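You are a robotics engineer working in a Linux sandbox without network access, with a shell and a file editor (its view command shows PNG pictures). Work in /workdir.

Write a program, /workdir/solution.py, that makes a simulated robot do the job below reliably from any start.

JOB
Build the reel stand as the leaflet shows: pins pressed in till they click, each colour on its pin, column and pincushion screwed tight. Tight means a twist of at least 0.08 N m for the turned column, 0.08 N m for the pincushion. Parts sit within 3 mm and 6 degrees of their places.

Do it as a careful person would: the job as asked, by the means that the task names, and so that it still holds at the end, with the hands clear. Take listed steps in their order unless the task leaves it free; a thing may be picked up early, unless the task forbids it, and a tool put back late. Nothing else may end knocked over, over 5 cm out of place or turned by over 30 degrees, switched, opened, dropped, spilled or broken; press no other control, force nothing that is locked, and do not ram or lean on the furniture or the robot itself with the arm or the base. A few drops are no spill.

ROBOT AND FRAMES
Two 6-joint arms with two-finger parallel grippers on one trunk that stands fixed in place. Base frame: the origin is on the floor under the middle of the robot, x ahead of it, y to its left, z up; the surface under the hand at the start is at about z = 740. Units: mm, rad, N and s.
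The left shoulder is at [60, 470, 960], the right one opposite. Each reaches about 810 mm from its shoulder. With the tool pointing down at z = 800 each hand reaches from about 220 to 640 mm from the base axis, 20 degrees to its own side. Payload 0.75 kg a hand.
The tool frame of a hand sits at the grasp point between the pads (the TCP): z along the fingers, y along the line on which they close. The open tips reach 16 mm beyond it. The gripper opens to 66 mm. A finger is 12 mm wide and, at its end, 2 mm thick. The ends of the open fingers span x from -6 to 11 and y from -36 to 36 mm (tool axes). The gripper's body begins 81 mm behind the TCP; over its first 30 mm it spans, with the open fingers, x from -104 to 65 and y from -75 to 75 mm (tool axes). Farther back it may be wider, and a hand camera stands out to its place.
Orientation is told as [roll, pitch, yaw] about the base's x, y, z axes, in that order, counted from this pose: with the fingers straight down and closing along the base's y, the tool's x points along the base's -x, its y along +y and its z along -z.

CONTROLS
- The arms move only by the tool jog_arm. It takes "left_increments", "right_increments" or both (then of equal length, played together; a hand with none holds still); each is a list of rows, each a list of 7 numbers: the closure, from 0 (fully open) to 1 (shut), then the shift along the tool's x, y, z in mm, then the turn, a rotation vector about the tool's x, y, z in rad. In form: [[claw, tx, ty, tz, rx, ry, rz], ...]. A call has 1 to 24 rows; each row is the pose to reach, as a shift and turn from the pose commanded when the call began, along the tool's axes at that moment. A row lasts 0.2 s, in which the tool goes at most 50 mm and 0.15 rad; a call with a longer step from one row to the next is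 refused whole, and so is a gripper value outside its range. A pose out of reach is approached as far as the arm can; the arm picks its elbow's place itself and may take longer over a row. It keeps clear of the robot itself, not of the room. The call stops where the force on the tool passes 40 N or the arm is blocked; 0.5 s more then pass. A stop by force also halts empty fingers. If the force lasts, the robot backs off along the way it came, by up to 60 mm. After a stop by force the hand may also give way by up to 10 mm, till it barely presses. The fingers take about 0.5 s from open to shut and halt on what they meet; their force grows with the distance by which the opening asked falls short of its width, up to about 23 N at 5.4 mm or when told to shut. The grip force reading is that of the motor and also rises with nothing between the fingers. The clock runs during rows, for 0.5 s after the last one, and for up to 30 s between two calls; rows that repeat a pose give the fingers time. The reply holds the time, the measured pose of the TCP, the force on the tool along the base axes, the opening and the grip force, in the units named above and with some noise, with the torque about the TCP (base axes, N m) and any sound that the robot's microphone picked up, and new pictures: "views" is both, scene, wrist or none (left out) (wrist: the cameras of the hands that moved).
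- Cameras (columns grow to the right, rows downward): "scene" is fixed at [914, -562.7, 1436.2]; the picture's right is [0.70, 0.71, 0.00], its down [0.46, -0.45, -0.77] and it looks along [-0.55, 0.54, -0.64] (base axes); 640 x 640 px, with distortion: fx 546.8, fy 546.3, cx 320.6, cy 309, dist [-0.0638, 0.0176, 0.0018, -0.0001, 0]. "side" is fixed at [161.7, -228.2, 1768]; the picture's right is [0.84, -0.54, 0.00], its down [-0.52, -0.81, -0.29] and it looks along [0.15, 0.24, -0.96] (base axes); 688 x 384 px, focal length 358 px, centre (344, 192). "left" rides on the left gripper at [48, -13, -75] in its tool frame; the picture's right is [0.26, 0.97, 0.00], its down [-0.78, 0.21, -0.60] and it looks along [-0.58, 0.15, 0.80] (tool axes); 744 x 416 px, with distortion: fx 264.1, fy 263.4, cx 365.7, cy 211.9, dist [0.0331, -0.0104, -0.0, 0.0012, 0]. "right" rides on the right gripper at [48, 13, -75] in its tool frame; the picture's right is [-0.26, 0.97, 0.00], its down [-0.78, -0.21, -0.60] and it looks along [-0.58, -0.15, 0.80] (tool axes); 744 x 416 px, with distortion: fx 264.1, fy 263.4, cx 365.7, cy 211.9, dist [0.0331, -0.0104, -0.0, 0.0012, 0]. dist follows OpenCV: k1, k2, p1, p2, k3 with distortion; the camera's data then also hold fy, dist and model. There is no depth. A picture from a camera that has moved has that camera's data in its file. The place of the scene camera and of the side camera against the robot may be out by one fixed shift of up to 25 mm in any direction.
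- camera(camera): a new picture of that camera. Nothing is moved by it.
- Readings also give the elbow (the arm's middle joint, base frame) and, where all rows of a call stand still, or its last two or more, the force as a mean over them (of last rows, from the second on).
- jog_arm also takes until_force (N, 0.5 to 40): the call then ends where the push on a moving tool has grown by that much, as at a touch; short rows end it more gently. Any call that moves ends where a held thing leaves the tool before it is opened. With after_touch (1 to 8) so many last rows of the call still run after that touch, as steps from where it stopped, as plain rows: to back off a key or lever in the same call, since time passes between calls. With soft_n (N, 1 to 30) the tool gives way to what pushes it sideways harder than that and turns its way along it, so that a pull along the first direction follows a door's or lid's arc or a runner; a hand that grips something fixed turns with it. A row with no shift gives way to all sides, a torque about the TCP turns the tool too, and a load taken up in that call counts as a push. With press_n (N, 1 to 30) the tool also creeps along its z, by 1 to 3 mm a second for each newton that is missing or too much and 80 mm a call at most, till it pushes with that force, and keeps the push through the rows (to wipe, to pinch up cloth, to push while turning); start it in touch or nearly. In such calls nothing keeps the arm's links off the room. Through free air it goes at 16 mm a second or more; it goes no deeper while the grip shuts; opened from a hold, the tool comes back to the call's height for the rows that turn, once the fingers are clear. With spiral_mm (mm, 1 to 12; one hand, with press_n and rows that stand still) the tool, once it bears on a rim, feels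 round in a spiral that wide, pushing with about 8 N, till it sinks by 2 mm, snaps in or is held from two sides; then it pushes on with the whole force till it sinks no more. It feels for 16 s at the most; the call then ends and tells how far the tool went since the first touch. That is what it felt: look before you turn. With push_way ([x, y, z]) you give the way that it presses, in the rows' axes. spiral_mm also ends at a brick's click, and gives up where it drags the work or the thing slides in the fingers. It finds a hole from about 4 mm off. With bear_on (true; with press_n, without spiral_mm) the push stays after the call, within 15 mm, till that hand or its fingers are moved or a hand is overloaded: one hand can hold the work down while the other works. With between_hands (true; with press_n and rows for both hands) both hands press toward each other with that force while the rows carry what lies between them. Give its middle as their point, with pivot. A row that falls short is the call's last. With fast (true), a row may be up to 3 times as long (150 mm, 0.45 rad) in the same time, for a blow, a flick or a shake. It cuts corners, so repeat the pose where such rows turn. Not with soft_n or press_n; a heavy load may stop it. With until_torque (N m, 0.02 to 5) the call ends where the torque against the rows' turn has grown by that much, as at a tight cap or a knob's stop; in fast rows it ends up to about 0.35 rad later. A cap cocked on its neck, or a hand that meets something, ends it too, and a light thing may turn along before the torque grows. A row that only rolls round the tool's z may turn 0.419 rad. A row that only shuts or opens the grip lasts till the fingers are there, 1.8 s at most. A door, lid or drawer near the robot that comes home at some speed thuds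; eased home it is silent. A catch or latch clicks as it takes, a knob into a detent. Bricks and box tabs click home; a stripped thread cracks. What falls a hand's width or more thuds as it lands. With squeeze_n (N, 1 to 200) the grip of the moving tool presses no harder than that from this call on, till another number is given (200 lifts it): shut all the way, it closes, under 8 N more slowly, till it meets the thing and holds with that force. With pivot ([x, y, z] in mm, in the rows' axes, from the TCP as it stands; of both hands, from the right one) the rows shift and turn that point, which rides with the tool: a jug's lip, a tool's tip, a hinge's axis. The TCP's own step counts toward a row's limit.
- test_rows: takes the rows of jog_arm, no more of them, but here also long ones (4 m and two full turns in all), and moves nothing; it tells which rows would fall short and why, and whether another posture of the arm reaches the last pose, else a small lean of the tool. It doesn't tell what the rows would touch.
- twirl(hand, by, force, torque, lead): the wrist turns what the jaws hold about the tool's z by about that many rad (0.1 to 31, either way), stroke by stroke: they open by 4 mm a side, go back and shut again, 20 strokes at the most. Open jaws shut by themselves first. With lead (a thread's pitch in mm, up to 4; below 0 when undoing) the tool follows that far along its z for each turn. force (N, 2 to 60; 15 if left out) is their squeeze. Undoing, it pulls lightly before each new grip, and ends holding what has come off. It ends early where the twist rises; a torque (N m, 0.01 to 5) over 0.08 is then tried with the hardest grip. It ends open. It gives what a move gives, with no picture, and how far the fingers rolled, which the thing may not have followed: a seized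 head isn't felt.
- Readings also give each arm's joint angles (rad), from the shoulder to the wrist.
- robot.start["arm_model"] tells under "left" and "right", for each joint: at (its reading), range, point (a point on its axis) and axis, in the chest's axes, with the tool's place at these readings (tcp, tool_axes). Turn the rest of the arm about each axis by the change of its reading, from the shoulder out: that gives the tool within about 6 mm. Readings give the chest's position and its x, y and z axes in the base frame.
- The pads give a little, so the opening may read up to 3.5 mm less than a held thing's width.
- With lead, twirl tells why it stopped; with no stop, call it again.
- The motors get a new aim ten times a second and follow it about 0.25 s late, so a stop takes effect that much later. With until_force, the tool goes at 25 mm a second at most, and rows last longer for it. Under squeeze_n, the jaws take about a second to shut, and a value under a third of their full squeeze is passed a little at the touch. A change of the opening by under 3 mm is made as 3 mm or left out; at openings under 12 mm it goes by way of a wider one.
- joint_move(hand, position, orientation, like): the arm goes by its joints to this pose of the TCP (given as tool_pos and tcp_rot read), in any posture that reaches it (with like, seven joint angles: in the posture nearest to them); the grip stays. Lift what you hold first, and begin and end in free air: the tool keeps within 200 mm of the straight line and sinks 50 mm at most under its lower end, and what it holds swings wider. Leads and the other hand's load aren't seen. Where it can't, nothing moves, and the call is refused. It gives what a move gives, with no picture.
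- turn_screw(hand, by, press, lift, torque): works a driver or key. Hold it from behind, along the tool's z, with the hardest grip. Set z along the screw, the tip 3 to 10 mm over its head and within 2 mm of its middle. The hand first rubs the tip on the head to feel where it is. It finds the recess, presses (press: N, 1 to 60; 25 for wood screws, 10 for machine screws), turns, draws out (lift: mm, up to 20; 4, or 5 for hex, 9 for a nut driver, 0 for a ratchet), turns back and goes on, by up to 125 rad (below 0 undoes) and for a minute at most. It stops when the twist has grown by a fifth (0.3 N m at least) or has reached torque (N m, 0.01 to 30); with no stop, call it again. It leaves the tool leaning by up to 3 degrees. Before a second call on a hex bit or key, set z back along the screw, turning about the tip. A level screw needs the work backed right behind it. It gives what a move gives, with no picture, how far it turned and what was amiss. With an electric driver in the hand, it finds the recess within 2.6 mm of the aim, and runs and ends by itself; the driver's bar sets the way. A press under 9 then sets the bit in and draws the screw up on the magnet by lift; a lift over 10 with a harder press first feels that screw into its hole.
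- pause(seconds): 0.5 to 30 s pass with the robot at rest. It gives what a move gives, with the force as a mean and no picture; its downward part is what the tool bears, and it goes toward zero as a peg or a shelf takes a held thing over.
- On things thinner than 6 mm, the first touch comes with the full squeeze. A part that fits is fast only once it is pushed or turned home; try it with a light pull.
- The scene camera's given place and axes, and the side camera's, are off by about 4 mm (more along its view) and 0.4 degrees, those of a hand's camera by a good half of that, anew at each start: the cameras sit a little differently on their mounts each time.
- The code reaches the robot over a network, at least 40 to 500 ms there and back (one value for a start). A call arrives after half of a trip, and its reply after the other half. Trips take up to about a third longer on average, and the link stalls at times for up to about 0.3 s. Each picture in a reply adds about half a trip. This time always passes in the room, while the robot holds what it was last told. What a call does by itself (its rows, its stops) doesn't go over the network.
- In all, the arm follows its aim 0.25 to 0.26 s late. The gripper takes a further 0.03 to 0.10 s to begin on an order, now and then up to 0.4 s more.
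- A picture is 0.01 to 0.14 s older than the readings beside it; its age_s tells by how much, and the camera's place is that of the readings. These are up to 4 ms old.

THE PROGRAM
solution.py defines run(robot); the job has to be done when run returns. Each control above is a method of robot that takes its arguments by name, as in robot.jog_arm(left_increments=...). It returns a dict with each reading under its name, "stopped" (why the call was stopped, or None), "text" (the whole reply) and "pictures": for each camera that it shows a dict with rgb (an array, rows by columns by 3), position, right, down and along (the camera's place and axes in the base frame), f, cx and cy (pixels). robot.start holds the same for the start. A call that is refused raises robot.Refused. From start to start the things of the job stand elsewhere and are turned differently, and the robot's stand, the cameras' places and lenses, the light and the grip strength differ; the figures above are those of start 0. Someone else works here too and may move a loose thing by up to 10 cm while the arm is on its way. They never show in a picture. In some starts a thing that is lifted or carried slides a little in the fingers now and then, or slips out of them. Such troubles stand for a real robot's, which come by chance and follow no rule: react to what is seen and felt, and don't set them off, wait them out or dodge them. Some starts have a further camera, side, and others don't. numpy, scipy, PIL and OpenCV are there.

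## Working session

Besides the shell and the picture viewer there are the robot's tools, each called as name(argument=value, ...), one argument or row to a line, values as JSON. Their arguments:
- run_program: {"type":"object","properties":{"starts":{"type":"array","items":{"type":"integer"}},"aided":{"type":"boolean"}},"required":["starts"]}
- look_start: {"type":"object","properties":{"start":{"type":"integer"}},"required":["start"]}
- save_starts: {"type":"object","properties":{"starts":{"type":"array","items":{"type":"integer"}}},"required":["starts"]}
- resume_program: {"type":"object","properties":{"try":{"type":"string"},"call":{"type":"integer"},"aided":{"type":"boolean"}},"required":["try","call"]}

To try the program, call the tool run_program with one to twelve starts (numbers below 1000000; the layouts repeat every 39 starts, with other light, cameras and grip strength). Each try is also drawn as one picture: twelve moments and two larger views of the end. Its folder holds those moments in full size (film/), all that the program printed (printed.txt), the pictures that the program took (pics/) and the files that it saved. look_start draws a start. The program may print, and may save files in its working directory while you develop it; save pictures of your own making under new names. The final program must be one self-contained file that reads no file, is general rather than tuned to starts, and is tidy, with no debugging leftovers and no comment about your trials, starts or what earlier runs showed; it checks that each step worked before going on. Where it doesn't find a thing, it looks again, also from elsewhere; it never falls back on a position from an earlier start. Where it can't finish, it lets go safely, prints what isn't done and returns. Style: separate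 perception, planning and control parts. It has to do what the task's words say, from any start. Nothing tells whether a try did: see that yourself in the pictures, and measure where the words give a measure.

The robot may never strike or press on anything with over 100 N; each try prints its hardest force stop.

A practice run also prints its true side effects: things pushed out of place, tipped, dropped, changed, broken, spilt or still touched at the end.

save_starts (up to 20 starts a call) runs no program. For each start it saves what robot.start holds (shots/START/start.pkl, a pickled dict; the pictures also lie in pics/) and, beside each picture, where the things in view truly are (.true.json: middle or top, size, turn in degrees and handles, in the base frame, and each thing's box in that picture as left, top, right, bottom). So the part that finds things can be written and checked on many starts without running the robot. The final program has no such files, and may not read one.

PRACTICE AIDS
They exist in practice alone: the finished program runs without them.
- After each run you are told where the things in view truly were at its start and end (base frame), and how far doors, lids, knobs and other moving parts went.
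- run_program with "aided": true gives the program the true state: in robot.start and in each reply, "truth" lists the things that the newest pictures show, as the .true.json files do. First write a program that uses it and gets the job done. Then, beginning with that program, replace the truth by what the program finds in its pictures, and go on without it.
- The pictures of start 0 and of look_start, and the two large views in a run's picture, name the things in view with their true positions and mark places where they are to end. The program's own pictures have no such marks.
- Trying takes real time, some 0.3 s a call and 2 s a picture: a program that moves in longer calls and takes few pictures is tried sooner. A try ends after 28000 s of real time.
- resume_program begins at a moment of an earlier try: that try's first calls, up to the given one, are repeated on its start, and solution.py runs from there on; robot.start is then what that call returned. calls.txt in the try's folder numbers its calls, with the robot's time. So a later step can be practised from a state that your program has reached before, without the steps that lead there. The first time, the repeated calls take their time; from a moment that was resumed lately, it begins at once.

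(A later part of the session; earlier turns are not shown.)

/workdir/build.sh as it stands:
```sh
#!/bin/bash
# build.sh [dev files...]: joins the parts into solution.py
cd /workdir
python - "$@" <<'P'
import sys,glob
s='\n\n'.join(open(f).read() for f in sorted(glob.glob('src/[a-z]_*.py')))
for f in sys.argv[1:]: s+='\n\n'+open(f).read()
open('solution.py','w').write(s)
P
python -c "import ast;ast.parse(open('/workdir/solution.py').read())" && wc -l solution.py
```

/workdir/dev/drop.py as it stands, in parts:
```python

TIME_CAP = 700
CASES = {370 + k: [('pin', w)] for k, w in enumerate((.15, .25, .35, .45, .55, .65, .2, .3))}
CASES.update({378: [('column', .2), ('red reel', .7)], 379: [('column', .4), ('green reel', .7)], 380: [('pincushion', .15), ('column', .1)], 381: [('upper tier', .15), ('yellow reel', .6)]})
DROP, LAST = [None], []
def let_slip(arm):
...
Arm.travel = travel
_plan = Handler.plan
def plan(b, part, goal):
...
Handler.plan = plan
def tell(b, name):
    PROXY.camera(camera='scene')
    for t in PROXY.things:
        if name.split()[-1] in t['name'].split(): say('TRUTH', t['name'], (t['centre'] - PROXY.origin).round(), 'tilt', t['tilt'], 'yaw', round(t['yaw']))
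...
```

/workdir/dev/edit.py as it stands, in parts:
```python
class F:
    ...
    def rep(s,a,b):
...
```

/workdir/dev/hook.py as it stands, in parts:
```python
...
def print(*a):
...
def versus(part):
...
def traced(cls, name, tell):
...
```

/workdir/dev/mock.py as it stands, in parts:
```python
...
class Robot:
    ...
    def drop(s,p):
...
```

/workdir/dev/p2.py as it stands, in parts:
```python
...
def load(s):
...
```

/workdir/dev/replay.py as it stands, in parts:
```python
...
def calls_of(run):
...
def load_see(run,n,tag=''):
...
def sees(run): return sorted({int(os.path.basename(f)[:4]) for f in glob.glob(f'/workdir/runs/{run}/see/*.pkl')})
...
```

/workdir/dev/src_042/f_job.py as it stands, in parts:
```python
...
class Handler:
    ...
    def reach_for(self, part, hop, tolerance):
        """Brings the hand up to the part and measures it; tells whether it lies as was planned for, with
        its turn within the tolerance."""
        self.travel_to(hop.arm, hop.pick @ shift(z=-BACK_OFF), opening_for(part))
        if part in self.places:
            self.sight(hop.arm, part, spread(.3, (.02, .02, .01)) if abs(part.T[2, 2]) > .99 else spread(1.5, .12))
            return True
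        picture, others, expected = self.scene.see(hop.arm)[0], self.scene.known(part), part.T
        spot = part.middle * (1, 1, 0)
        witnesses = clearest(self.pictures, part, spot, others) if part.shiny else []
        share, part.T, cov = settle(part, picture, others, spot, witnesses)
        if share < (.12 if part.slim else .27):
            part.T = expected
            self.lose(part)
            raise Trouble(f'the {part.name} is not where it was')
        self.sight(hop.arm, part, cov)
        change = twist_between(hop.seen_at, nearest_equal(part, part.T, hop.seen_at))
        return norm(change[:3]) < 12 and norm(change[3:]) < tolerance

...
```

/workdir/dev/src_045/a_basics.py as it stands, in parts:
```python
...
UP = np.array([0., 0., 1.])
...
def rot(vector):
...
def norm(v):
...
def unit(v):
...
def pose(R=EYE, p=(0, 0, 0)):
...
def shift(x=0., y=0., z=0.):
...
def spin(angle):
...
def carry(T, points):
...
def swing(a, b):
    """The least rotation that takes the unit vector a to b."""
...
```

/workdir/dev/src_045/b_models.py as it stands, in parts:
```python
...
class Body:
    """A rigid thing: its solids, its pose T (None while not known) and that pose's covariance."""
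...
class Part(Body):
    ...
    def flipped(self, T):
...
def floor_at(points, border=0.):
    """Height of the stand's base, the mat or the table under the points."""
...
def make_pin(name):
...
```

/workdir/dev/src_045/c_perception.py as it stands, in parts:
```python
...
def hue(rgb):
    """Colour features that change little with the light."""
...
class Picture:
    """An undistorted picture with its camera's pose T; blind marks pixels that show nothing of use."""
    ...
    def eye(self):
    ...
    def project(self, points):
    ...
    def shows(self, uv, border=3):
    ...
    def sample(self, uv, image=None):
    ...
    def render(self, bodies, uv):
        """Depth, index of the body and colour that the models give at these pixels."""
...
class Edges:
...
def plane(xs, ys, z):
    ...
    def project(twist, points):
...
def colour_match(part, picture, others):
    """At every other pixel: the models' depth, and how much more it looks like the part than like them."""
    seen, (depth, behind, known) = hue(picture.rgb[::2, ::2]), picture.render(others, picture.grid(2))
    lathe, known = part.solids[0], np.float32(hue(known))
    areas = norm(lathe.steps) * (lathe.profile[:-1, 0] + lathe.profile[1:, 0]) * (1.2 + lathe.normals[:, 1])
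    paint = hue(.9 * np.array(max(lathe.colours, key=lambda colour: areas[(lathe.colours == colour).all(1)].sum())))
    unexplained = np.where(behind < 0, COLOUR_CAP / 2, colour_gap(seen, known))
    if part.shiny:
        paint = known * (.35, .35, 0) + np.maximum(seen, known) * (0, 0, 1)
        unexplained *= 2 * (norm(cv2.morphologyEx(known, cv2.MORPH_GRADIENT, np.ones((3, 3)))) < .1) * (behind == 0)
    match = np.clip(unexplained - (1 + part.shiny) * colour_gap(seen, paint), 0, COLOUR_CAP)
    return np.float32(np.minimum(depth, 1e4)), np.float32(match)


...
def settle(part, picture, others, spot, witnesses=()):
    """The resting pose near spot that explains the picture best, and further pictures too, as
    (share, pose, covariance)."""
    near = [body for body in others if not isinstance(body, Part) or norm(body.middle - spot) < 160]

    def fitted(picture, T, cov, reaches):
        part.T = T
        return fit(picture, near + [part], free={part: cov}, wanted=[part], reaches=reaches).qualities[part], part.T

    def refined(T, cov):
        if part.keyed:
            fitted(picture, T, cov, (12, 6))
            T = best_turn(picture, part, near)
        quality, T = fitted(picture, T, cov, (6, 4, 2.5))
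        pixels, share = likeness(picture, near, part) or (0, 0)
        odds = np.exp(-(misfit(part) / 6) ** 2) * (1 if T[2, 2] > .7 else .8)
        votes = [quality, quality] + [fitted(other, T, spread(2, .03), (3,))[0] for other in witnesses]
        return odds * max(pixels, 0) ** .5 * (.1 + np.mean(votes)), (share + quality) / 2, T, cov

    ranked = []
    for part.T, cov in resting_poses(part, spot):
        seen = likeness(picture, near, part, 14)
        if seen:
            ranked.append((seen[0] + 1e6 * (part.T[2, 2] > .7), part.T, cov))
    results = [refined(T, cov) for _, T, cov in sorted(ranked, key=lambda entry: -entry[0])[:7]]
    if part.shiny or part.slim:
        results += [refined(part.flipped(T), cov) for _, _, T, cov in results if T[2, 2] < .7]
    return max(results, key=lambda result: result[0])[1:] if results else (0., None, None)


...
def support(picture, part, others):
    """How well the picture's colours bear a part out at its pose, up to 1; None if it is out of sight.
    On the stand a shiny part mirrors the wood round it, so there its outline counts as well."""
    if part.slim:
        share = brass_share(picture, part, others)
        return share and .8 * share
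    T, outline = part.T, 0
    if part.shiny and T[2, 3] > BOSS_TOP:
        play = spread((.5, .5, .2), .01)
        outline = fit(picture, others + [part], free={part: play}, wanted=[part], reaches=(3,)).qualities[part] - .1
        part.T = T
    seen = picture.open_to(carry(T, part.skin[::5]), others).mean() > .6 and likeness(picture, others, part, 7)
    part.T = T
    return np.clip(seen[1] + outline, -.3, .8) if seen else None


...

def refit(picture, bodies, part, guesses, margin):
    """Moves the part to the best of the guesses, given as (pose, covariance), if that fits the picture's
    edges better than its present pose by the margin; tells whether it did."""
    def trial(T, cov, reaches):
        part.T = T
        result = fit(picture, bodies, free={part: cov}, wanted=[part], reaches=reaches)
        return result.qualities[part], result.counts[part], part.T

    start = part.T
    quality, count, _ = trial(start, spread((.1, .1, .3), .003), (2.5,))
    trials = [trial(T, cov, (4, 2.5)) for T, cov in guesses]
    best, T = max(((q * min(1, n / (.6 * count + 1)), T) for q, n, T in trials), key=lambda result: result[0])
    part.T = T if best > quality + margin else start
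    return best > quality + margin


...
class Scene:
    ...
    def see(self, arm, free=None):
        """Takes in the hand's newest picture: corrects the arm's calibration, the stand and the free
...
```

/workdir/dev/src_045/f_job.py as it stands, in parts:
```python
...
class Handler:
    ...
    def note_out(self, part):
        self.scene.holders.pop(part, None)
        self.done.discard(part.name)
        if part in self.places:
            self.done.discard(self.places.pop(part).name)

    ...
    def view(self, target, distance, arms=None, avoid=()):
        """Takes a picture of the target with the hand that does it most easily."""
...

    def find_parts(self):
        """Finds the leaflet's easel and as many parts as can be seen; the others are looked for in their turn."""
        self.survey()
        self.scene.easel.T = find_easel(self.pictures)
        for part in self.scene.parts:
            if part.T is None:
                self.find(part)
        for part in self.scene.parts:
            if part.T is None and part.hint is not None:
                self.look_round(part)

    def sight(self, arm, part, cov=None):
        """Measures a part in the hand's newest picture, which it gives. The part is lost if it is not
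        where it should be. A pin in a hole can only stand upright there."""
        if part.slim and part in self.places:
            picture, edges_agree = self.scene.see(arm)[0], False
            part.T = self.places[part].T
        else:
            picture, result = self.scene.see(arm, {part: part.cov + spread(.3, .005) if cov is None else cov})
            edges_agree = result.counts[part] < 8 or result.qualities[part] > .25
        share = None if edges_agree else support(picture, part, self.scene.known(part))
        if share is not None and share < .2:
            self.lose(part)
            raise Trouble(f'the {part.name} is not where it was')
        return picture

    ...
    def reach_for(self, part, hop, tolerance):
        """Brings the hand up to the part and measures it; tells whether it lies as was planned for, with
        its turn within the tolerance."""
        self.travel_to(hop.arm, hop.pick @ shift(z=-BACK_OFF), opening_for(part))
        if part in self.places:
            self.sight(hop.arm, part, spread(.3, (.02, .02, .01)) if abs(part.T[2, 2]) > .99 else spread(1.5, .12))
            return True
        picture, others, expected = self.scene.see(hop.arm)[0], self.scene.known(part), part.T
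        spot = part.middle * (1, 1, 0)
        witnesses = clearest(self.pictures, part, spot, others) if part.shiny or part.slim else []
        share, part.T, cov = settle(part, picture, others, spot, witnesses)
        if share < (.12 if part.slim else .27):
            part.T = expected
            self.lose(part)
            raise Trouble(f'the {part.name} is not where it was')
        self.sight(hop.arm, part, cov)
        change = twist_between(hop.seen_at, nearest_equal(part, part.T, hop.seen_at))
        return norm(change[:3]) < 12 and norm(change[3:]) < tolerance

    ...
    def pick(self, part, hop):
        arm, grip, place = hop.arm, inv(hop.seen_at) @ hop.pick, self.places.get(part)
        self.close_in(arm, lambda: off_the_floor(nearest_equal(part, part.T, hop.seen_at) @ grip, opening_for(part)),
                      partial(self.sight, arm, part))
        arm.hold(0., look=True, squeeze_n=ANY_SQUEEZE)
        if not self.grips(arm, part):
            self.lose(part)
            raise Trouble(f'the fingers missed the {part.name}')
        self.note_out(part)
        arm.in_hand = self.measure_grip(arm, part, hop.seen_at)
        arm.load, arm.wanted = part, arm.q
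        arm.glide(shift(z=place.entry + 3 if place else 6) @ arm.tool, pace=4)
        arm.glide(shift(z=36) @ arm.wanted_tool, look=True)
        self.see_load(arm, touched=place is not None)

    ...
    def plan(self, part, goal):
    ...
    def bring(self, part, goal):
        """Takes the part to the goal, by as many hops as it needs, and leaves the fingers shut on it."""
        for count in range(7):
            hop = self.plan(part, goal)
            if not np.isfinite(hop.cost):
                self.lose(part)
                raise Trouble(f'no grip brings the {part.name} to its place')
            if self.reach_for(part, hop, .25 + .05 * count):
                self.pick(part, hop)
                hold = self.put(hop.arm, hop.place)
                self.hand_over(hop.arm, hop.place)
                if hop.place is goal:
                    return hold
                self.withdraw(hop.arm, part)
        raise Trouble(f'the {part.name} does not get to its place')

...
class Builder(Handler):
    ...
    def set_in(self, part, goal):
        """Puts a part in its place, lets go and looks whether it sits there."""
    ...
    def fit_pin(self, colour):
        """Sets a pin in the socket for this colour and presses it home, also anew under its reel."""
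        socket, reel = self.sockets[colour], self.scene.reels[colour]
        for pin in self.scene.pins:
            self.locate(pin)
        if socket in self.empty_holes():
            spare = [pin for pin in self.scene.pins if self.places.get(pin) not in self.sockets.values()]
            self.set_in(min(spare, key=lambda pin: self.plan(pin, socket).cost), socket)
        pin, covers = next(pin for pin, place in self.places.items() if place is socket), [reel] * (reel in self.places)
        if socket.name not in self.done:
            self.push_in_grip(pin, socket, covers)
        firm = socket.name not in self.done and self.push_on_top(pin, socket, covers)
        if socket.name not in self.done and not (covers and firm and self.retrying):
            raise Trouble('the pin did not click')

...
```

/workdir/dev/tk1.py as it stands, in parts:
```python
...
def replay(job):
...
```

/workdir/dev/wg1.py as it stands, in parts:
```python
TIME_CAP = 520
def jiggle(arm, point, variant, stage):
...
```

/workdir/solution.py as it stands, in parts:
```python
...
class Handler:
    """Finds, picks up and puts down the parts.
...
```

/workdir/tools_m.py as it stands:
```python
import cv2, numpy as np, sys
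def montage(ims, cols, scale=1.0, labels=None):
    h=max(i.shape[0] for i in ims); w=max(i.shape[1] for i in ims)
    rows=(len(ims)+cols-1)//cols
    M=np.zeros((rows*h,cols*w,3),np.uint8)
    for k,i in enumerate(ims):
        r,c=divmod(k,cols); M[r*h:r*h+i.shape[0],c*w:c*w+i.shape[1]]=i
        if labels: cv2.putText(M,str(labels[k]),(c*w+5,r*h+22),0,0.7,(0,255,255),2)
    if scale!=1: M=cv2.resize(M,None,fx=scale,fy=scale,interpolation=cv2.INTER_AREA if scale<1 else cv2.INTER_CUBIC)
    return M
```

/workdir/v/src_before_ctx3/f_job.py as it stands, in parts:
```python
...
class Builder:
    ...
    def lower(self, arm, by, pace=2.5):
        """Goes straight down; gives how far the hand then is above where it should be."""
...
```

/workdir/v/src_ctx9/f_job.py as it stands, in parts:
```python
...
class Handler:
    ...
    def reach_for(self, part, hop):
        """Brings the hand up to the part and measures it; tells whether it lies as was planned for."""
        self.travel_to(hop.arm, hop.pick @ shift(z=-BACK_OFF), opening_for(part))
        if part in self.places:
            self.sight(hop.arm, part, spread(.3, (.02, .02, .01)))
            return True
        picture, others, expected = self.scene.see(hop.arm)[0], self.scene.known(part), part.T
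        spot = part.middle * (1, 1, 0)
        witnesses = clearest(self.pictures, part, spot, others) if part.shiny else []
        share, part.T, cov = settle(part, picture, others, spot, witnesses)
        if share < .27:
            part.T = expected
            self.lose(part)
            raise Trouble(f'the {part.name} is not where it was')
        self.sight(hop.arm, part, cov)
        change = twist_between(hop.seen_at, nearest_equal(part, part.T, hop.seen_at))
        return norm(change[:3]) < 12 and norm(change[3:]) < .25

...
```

View /tmp/lying.png

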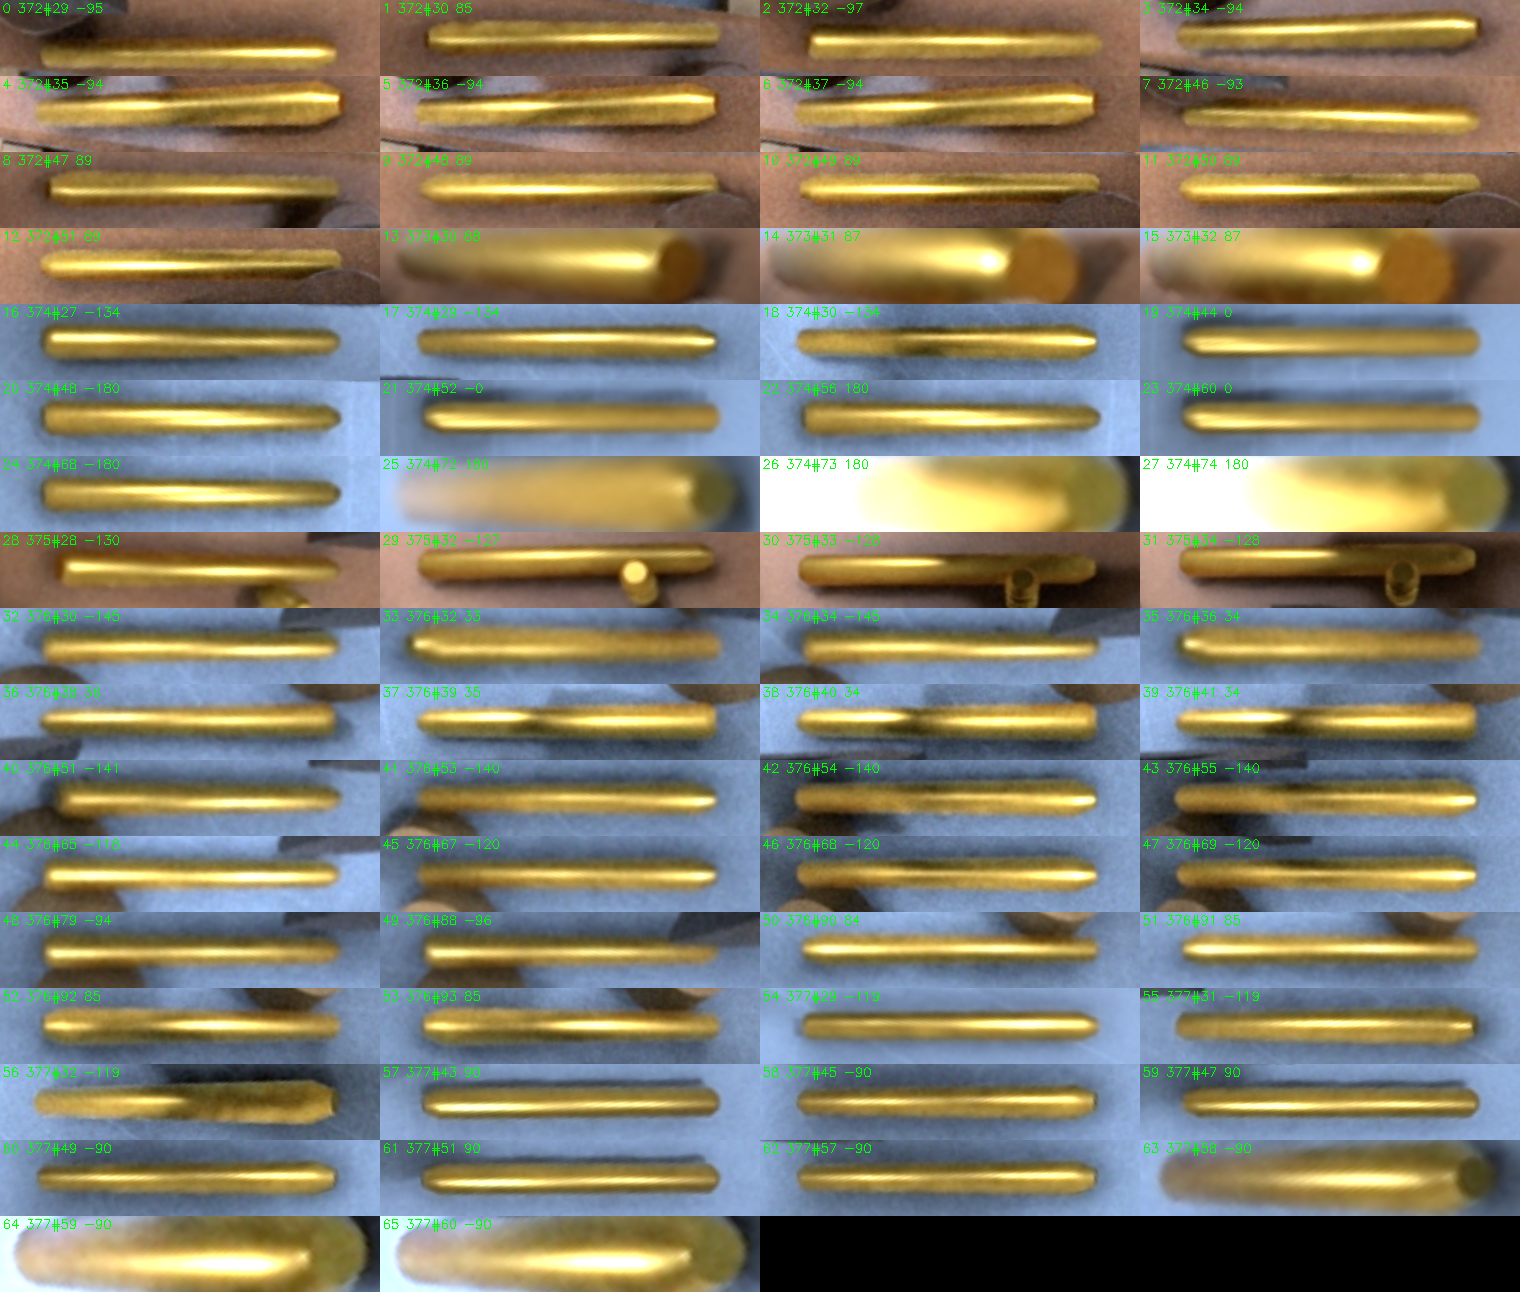

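```bash
cd /workdir && cat > /tmp/ends.py <<'E'
exec(open('/workdir/dev/common.py').read())
data=pickle.load(open('/tmp/lying.pkl','rb'))
TRUE={372:-94,373:-92,374:-157,375:-128,376:-120,377:-100}
pin=make_pin('p')
def pic(d):
    p=Picture.__new__(Picture); p.__dict__=d; return p
def evidence(picture,pin,feature,R=7.,m=2.,sigma=1.):
    image=feature(picture.rgb); total=[]
    for height in (2, pin.height-2):
        end=carry(pin.T,UP*height); uv=picture.project(end); scale=picture.f/norm(end-picture.eye)
        step=scale/4
        grid=uv+np.dstack(np.meshgrid(*[np.arange(-4*(R+m),4*(R+m)+1)*step]*2))
        if picture.shows(grid).mean()<.6: total.append(0.); continue
        seen=picture.sample(grid,image); k=int(4*m); r=[]
        for T in (pin.T,pin.flipped(pin.T)):
            mask=np.float32(picture.render([Body.__new__(Body).__class__('p',pin.solids,T)],grid[k:-k,k:-k])[1]==0)
            mask=cv2.GaussianBlur(mask,(0,0),sigma/step)
            r.append(cv2.matchTemplate(seen,mask,cv2.TM_CCOEFF_NORMED).max())
        total.append(np.log((1-r[1]**2)/(1-r[0]**2)))
    return total
def f1(rgb): return np.float32(np.clip(-hue(rgb)[...,1],-1,.6))
def f2(rgb): return np.float32(np.clip(-hue(rgb)[...,1],-1,2))
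def f3(rgb): return np.float32(np.tanh((-hue(rgb)[...,1]-.35)/.3))
def f4(rgb): return np.float32((rgb[...,1]-rgb[...,2])/(rgb[...,1]+rgb[...,2]+20))
for name,f in dict(f1=f1,f2=f2,f3=f3,f4=f4).items():
  for R,sigma in ((5,1),(7,1),(5,1.5)):
    res=[]
    for s,n,d,T,_ in data:
        ok=np.cos(np.arctan2(T[1,2],T[0,2])-np.radians(TRUE[s]))>0
        pin.T=T if ok else pin.flipped(T)
        res.append(evidence(pic(d),pin,f,R,2.,sigma))
    res=np.array(res); t=res.sum(1)
    print(name,R,sigma,'wrong',[(i,round(t[i],2)) for i in np.flatnonzero(t<=0)],'median',np.median(t).round(2),'ends wrong',(res<0).sum(0))
E
time python /tmp/ends.py 2>&1 | sed 's/np.int64//g; s/np.float[0-9]*//g'
```

```text
f1 5 1 wrong [((0), (-0.12)), ((4), (-0.01)), ((13), (-0.5)), ((14), (-0.05)), ((15), (-0.11))] median 0.76 ends wrong [41  3]
f1 7 1 wrong [((0), (-0.08)), ((4), (-0.04)), ((13), (-0.19)), ((14), (-0.03)), ((15), (-0.05))] median 0.56 ends wrong [41  5]
f1 5 1.5 wrong [((0), (-0.15)), ((4), (-0.01)), ((13), (-0.42)), ((14), (-0.03)), ((15), (-0.07))] median 0.54 ends wrong [40  5]
f2 5 1 wrong [((0), (-0.11)), ((13), (-0.54)), ((14), (-0.13)), ((15), (-0.22))] median 0.44 ends wrong [47  2]
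f2 7 1 wrong [((0), (-0.05)), ((13), (-0.31)), ((14), (-0.08)), ((15), (-0.13))] median 0.38 ends wrong [44  2]
f2 5 1.5 wrong [((0), (-0.14)), ((13), (-0.5)), ((14), (-0.12)), ((15), (-0.19))] median 0.36 ends wrong [46  3]
f3 5 1 wrong [((0), (-0.16)), ((4), (-0.0)), ((13), (-1.16)), ((14), (-0.08)), ((15), (-0.3))] median 0.53 ends wrong [48  2]
f3 7 1 wrong [((0), (-0.14)), ((4), (-0.02)), ((13), (-0.84)), ((14), (-0.06)), ((15), (-0.2))] median 0.39 ends wrong [49  3]
f3 5 1.5 wrong [((0), (-0.19)), ((4), (-0.01)), ((13), (-0.95)), ((14), (-0.06)), ((15), (-0.24)), ((40), (-0.05)), ((51), (-0.0))] median 0.33 ends wrong [46  3]
f4 5 1 wrong [((0), (-0.11)), ((13), (-0.57)), ((14), (-0.13)), ((15), (-0.21))] median 0.47 ends wrong [47  3]
f4 7 1 wrong [((0), (-0.05)), ((13), (-0.3)), ((14), (-0.08)), ((15), (-0.12))] median 0.4 ends wrong [44  3]
f4 5 1.5 wrong [((0), (-0.14)), ((13), (-0.52)), ((14), (-0.11)), ((15), (-0.18))] median 0.39 ends wrong [45  3]
real	0m11.152s
user	0m9.172s
sys	0m1.801s
```

```bash
cd /workdir && cat dev/edit.py && cat > /tmp/e1.py <<'E'
exec(open('dev/edit.py').read())
c=F('c_perception.py')
c.rep('''    if part.shiny or part.slim:
        results +=''','''    if part.shiny:
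        results +=''')
c.rep('''def refit(picture''','''def yellowness(picture):
    return np.float32(np.clip(-hue(picture.rgb)[..., 1], -1, .7))


def trace_pin(pin, pictures):
    """Moves a loose pin to where the pictures show a yellow rod nearby, be it upright, flat or leaning."""
    images, stations = [yellowness(picture) for picture in pictures], np.linspace(-1, 1, 19) * (pin.height / 2 + 2)
    weights, sampler = np.r_[-2, np.ones(len(stations) - 2), -2] / len(stations), np.random.default_rng(0)
    ends, cov = carry(pin.T, [0 * UP, pin.height * UP]).ravel(), 8. ** 2 * np.eye(6)
    for _ in range(16):
        trials = sampler.multivariate_normal(ends, cov, 1500)
        axes = unit(trials[:, 3:] - trials[:, :3])[:, None]
        points = (trials[:, 3:] + trials[:, :3])[:, None] / 2 + axes * stations[:, None]
        afloat = (points[..., 2] - floor_at(points))[:, 1:-1].min(1) - pin.radius
        score = -.01 * np.abs(afloat)
        for picture, image in zip(pictures, images):
            across = unit(np.cross(axes, points - picture.eye))
            a, b, c, d, e = (picture.sample(picture.project(points + across * out * pin.radius), image)
                             for out in (-1.5, -.6, 0, .6, 1.5))
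            score = score + np.clip((b + c + d) / 3 - np.maximum(a, e), 0, .6) @ weights
        best = trials[np.argsort(-score)[:60]]
        ends, cov = best.mean(0), .8 * np.cov(best.T) + .2 * cov
    axis = unit(ends[3:] - ends[:3])
    pin.T = pose(swing(UP, axis), (ends[3:] + ends[:3] - pin.height * axis) / 2)


def taper_odds(picture, pin):
    """Above zero if the outlines of a lying pin's ends fit its pose better than they would end for end."""
    image, odds = yellowness(picture), 0.
    for end in carry(pin.T, np.outer((2, pin.height - 2), UP)):
        step = picture.f / norm(end - picture.eye) / 4
        uv = picture.project(end) + step * plane(*[np.arange(-28, 29)] * 2, 0)[..., :2]
        for sign, T in ((1, pin.T), (-1, pin.flipped(pin.T))) if picture.shows(uv).mean() > .6 else ():
            outline = np.float32(picture.render([Body(pin.name, pin.solids, T)], uv[8:-8, 8:-8])[1] == 0)
            match = cv2.matchTemplate(picture.sample(uv, image), cv2.GaussianBlur(outline, (0, 0), 1 / step),
                                      cv2.TM_CCOEFF_NORMED).max()
            odds -= sign * np.log(1.001 - match ** 2)
    return odds


def refit(picture''')
j=F('f_job.py')
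j.rep('''    def find_parts(self):''','''    def examine(self, pin):
        """Looks closely at a loose pin from several sides, to see how it rests and which end is its top."""
        self.pictures = []
        for distance in (160, 160, 170, 200, 240):
            if len(self.pictures) < 3:
                self.view(pin.middle, distance, avoid=[picture.eye for picture in self.pictures])
        trace_pin(pin, self.pictures)
        rise = pin.T[2, 2]
        if (rise if abs(rise) > .9 else sum(taper_odds(picture, pin) for picture in self.pictures)) < 0:
            pin.T = pin.flipped(pin.T)

    def find_parts(self):''')
j.rep('''        if part.slim and part in self.places:
            picture, edges_agree = self.scene.see(arm)[0], False
            part.T = self.places[part].T
''','''        if part.slim:
            picture, edges_agree = self.scene.see(arm)[0], False
            part.T = self.places[part].T if part in self.places else part.T
''')
j.rep('''        if part in self.places:
            self.sight(hop.arm''','''        if part in self.places or part.slim:
            self.sight(hop.arm''')
j.rep("if part.shiny or part.slim else []","if part.shiny else []")
j.rep("if share < (.12 if part.slim else .27):","if share < .27:")
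j.rep('''                      partial(self.sight, arm, part))
''','''                      partial(self.sight, arm, part))
        if part.slim and abs(part.T[2, 2]) < .5:
            arm.lower(3)
''')
j.rep('''        for count in range(7):
''','''        for count in range(7):
            if part.slim and part not in self.places:
                self.examine(part)
''')
j.rep('''            self.set_in(min(spare, key=lambda pin: self.plan(pin, socket).cost), socket)
''','''            fallen = [pin for pin in spare if pin not in self.places]
            self.set_in(min(fallen or spare, key=lambda pin: self.plan(pin, socket).cost), socket)
''')
E
python /tmp/e1.py && ./build.sh && cat dev/common.py | head -20 && cat > /tmp/trace.py <<'E'
exec(open('/workdir/dev/replay.py').read())
rng=np.random.default_rng(1)
for s,groups in {370:[None],371:[None],372:[(29,30,32),(46,47,48)],373:[None],374:[(27,29),(44,48)],375:[(28,32)],376:[(30,32),(51,53)],377:[(29,31),(43,45)]}.items():
    run=f'044_start{s}'
    for g in groups:
        if g is None:
            n0=int(re.findall(r'#(\d+)',open(f'/workdir/runs/{run}/dev.log').read().split('DROP')[1])[0])
            g=[n for n in sees(run) if n>n0][:3]
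        ps=[]
        for n in g:
            sc,a,free=load_see(run,n); ps.append(sc.see(a,{})[0])
        tr=[t for c in calls_of(run).values() for t in c.get('truth',[]) if 'board' in t['name']][0]['centre']; o=np.array([tr[0]+45,tr[1],746])
        t=[t for t in a.truth if t['name']=='reel pin' and t['tilt']>30][0]; c=t['centre']-o
        pin=make_pin('p'); outs=[]
        for k in range(4):
            yaw=np.radians(t['yaw']+90)+rng.normal()*.15; m=c+rng.normal(size=3)*(4,4,0); m[2]=floor_at(m)+3
            pin.T=shift(*m)@spin(yaw)@pose(rot((0,np.pi/2,0)),(-28.5,0,0)); t0=time.time()
            trace_pin(pin,ps); odds=np.array([taper_odds(p,pin) for p in ps])
            if odds.sum()<0: pin.T=pin.flipped(pin.T); odds=-odds
            outs.append(f"{(carry(pin.T,UP*28.5)-c).round(1)} t{np.degrees(np.arccos(pin.T[2,2])):.0f} y{np.degrees(np.arctan2(pin.T[1,2],pin.T[0,2])):.0f}")
        print(s,g,[round(norm(p.eye-c)) for p in ps],c,t['tilt'],t['yaw']+90,odds.round(2),f'{time.time()-t0:.1f}s\n   ',' | '.join(outs))
E
python /tmp/trace.py
```

```text
class F:
    def __init__(s,n): s.p='/workdir/src/'+n if '/' not in n else n; s.s=open(s.p).read()
    def rep(s,a,b):
        assert s.s.count(a)==1,(s.s.count(a),a); s.s=s.s.replace(a,b); open(s.p,'w').write(s.s); return s
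    def between(s,a,b,new):
        i=s.s.index(a); j=s.s.index(b,i+1) if b else len(s.s); s.s=s.s[:i]+new+s.s[j:]; open(s.p,'w').write(s.s); return s
2496 solution.py
import os
os.environ['OMP_NUM_THREADS']=os.environ['OPENBLAS_NUM_THREADS']='1'
import sys,pickle,glob,json,time
sys.path.insert(0,'/workdir')
from tools_m import montage
for _f in sorted(glob.glob('/workdir/src/[a-z]_*.py')): exec(compile(open(_f).read(),_f,'exec'))
def angle_between(a,b): return float(np.arctan2(norm(np.cross(a,b)),a@b))
def wrap(a): return (a+np.pi)%(2*np.pi)-np.pi
np.set_printoptions(precision=1,suppress=True,linewidth=170)
def truth(s):
    th={}
    for f in glob.glob(f'/workdir/shots/{s%39}/pics/*.true.json'):
        for t in json.load(open(f))['things']: th[(t['name'],tuple(t['centre']))]=t
    return list(th.values())
def centre(s):
    b=[t for t in truth(s) if 'board' in t['name']][0]['centre'];return np.array([b[0]+45,b[1],746])
RUNS=[('006_start1',1),('006_start4',4),('006_start8',8),('006_start13',13),('007_start3',3),('007_start5',5),('007_start12',12),('007_start22',22),('007_start29',29),('007_start38',38)]
def stream(path):
    out=[]
    with open(path,'rb') as f:
370 [27, 29, 30] [295, 254, 134] [58. 91. 12.] 71 -33.0 [ 0.   0.1 -0. ] 0.4s
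    [-0.1 -0.3 -0.4] t108 y90 | [-0.1 -0.3 -0.4] t108 y90 | [-0.1  0.  -0.6] t108 y89 | [-0.1 -0.3 -0.4] t108 y90
371 [25, 26, 28] [294, 249, 268] [66. 55. 19.] 90 -87.0 [ 0.1  0.1 -0. ] 0.3s
    [-0.6  1.8 -1.1] t88 y92 | [-0.6  1.8 -1.1] t89 y92 | [-0.6  1.9 -1.1] t88 y92 | [-0.6  1.9 -1.1] t88 y92
372 (29, 30, 32) [146, 141, 143] [61. 17. 19.] 90 264.0 [0.6 0.7 0.6] 0.3s
    [-0.7  0.7  0.5] t87 y-95 | [-0.7  0.7  0.5] t87 y-95 | [-0.7  0.7  0.4] t87 y-95 | [-0.7  0.7  0.5] t87 y-95
372 (46, 47, 48) [144, 140, 143] [59. 17. 19.] 90 269.0 [0.4 0.4 0.5] 0.3s
    [ 0.1 -1.   2.1] t97 y-89 | [ 0.1 -1.   2.1] t97 y-89 | [ 0.1 -1.   2.2] t97 y-89 | [ 0.1 -1.   2.1] t97 y-89
373 [26, 28, 30] [294, 249, 143] [62. -1. 19.] 90 89.0 [-0.   0.3 -0.1] 0.4s
    [ 0.4 -0.4 -1.4] t89 y-91 | [ 0.4 -0.4 -1.4] t89 y-91 | [ 0.4 -0.4 -1.4] t89 y-91 | [ 0.4 -0.4 -1.4] t89 y-91
374 (27, 29) [143, 141] [-43. 128.   3.] 90 226.0 [0.8 0.6] 0.3s
    [ 0.4 -0.   0.1] t90 y-134 | [0.2 0.2 0.2] t89 y-134 | [0.2 0.2 0.2] t89 y-134 | [0.2 0.2 0.3] t89 y-134
374 (44, 48) [143, 140] [-101.  101.    3.] 90 180.0 [0.6 0.8] 0.3s
    [ 1.  -0.5  0. ] t90 y180 | [ 0.9 -0.5  0. ] t90 y180 | [ 1.  -0.5  0. ] t90 y180 | [ 1.  -0.5  0. ] t90 y180
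375 (28, 32) [141, 144] [ 4. 15. 19.] 90 51.0 [ 0.7 -0. ] 0.2s
    [ 0.3 -0.  -0.7] t89 y-129 | [ 0.3 -0.  -0.7] t89 y-129 | [ 0.3 -0.  -0.7] t89 y-129 | [ 0.3 -0.  -0.7] t89 y-129
376 (30, 32) [148, 143] [ 17. 147.   3.] 90 34.0 [0.3 0.7] 0.2s
    [0.1 0.  0.5] t91 y-147 | [0.1 0.  0.5] t91 y-147 | [0.1 0.  0.5] t91 y-147 | [0.1 0.  0.5] t91 y-147
376 (51, 53) [146, 149] [ 21. 142.   3.] 90 220.0 [0.6 1. ] 0.2s
    [0.  0.1 0.3] t91 y-141 | [0.  0.1 0.3] t91 y-141 | [0.  0.1 0.3] t91 y-141 | [0.  0.1 0.3] t91 y-141
377 (29, 31) [141, 143] [-105.  109.    3.] 90 61.0 [0.5 0.9] 0.3s
    [ 0.7 -0.4  0.2] t90 y-118 | [ 0.7 -0.4  0.2] t90 y-118 | [ 0.7 -0.4  0.2] t90 y-118 | [ 0.7 -0.4  0.2] t90 y-118
377 (43, 45) [146, 144] [ -25. -298.    3.] 90 90.0 [0.3 1. ] 0.3s
    [0.2 1.2 0. ] t90 y-89 | [0.2 1.2 0. ] t90 y-89 | [0.2 1.2 0. ] t90 y-89 | [0.2 1.2 0. ] t90 y-89
```

```bash
cd /workdir && python - <<'E'
s=open('dev/drop.py').read()
a=s.index('CASES = '); b=s.index('DROP, LAST')
s=s[:a]+"CASES = {370 + k: [('pin', w)] for k, w in enumerate((.15, .25, .35, .45, .55, .65, .2, .3, .75, .5, .6, .4))}\n"+s[b:]
a=s.index('_plan = Handler.plan'); b=s.index('def tell(')
s=s[:a]+"traced(Handler, 'examine', lambda b, r, pin: f'{pin.middle} {versus(pin)} axis {pin.T[:3, 2]} views {len(b.pictures)} odds {np.array([taper_odds(p, pin) for p in b.pictures])}')\n"+s[b:]
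s=s.replace('TIME_CAP = 700','TIME_CAP = 520')
open('dev/drop2.py','w').write(s)
E
python dev/names.py; ./build.sh dev/hook.py dev/drop2.py; tail -5 solution.py; grep -n "experiment" dev/hook.py
```

```text
unused ['run']
unused methods/attrs []
unknown attrs ['BASE_PLAY', 'CELL', 'LASTING', 'LOCAL', 'TIER_PLAY', 'arc', 'arm', 'seen_at']
long lines []
2713 solution.py
        for k in range(6):
            worked = b.attempt(kind, step, not worked)
            tell(b, kind)
            if worked: break
        say('RESULT', kind, when, worked, k); builtins.print('RESULT', kind, when, worked, k)
164:    try: (globals().get('experiment') or _run)(PROXY)
```

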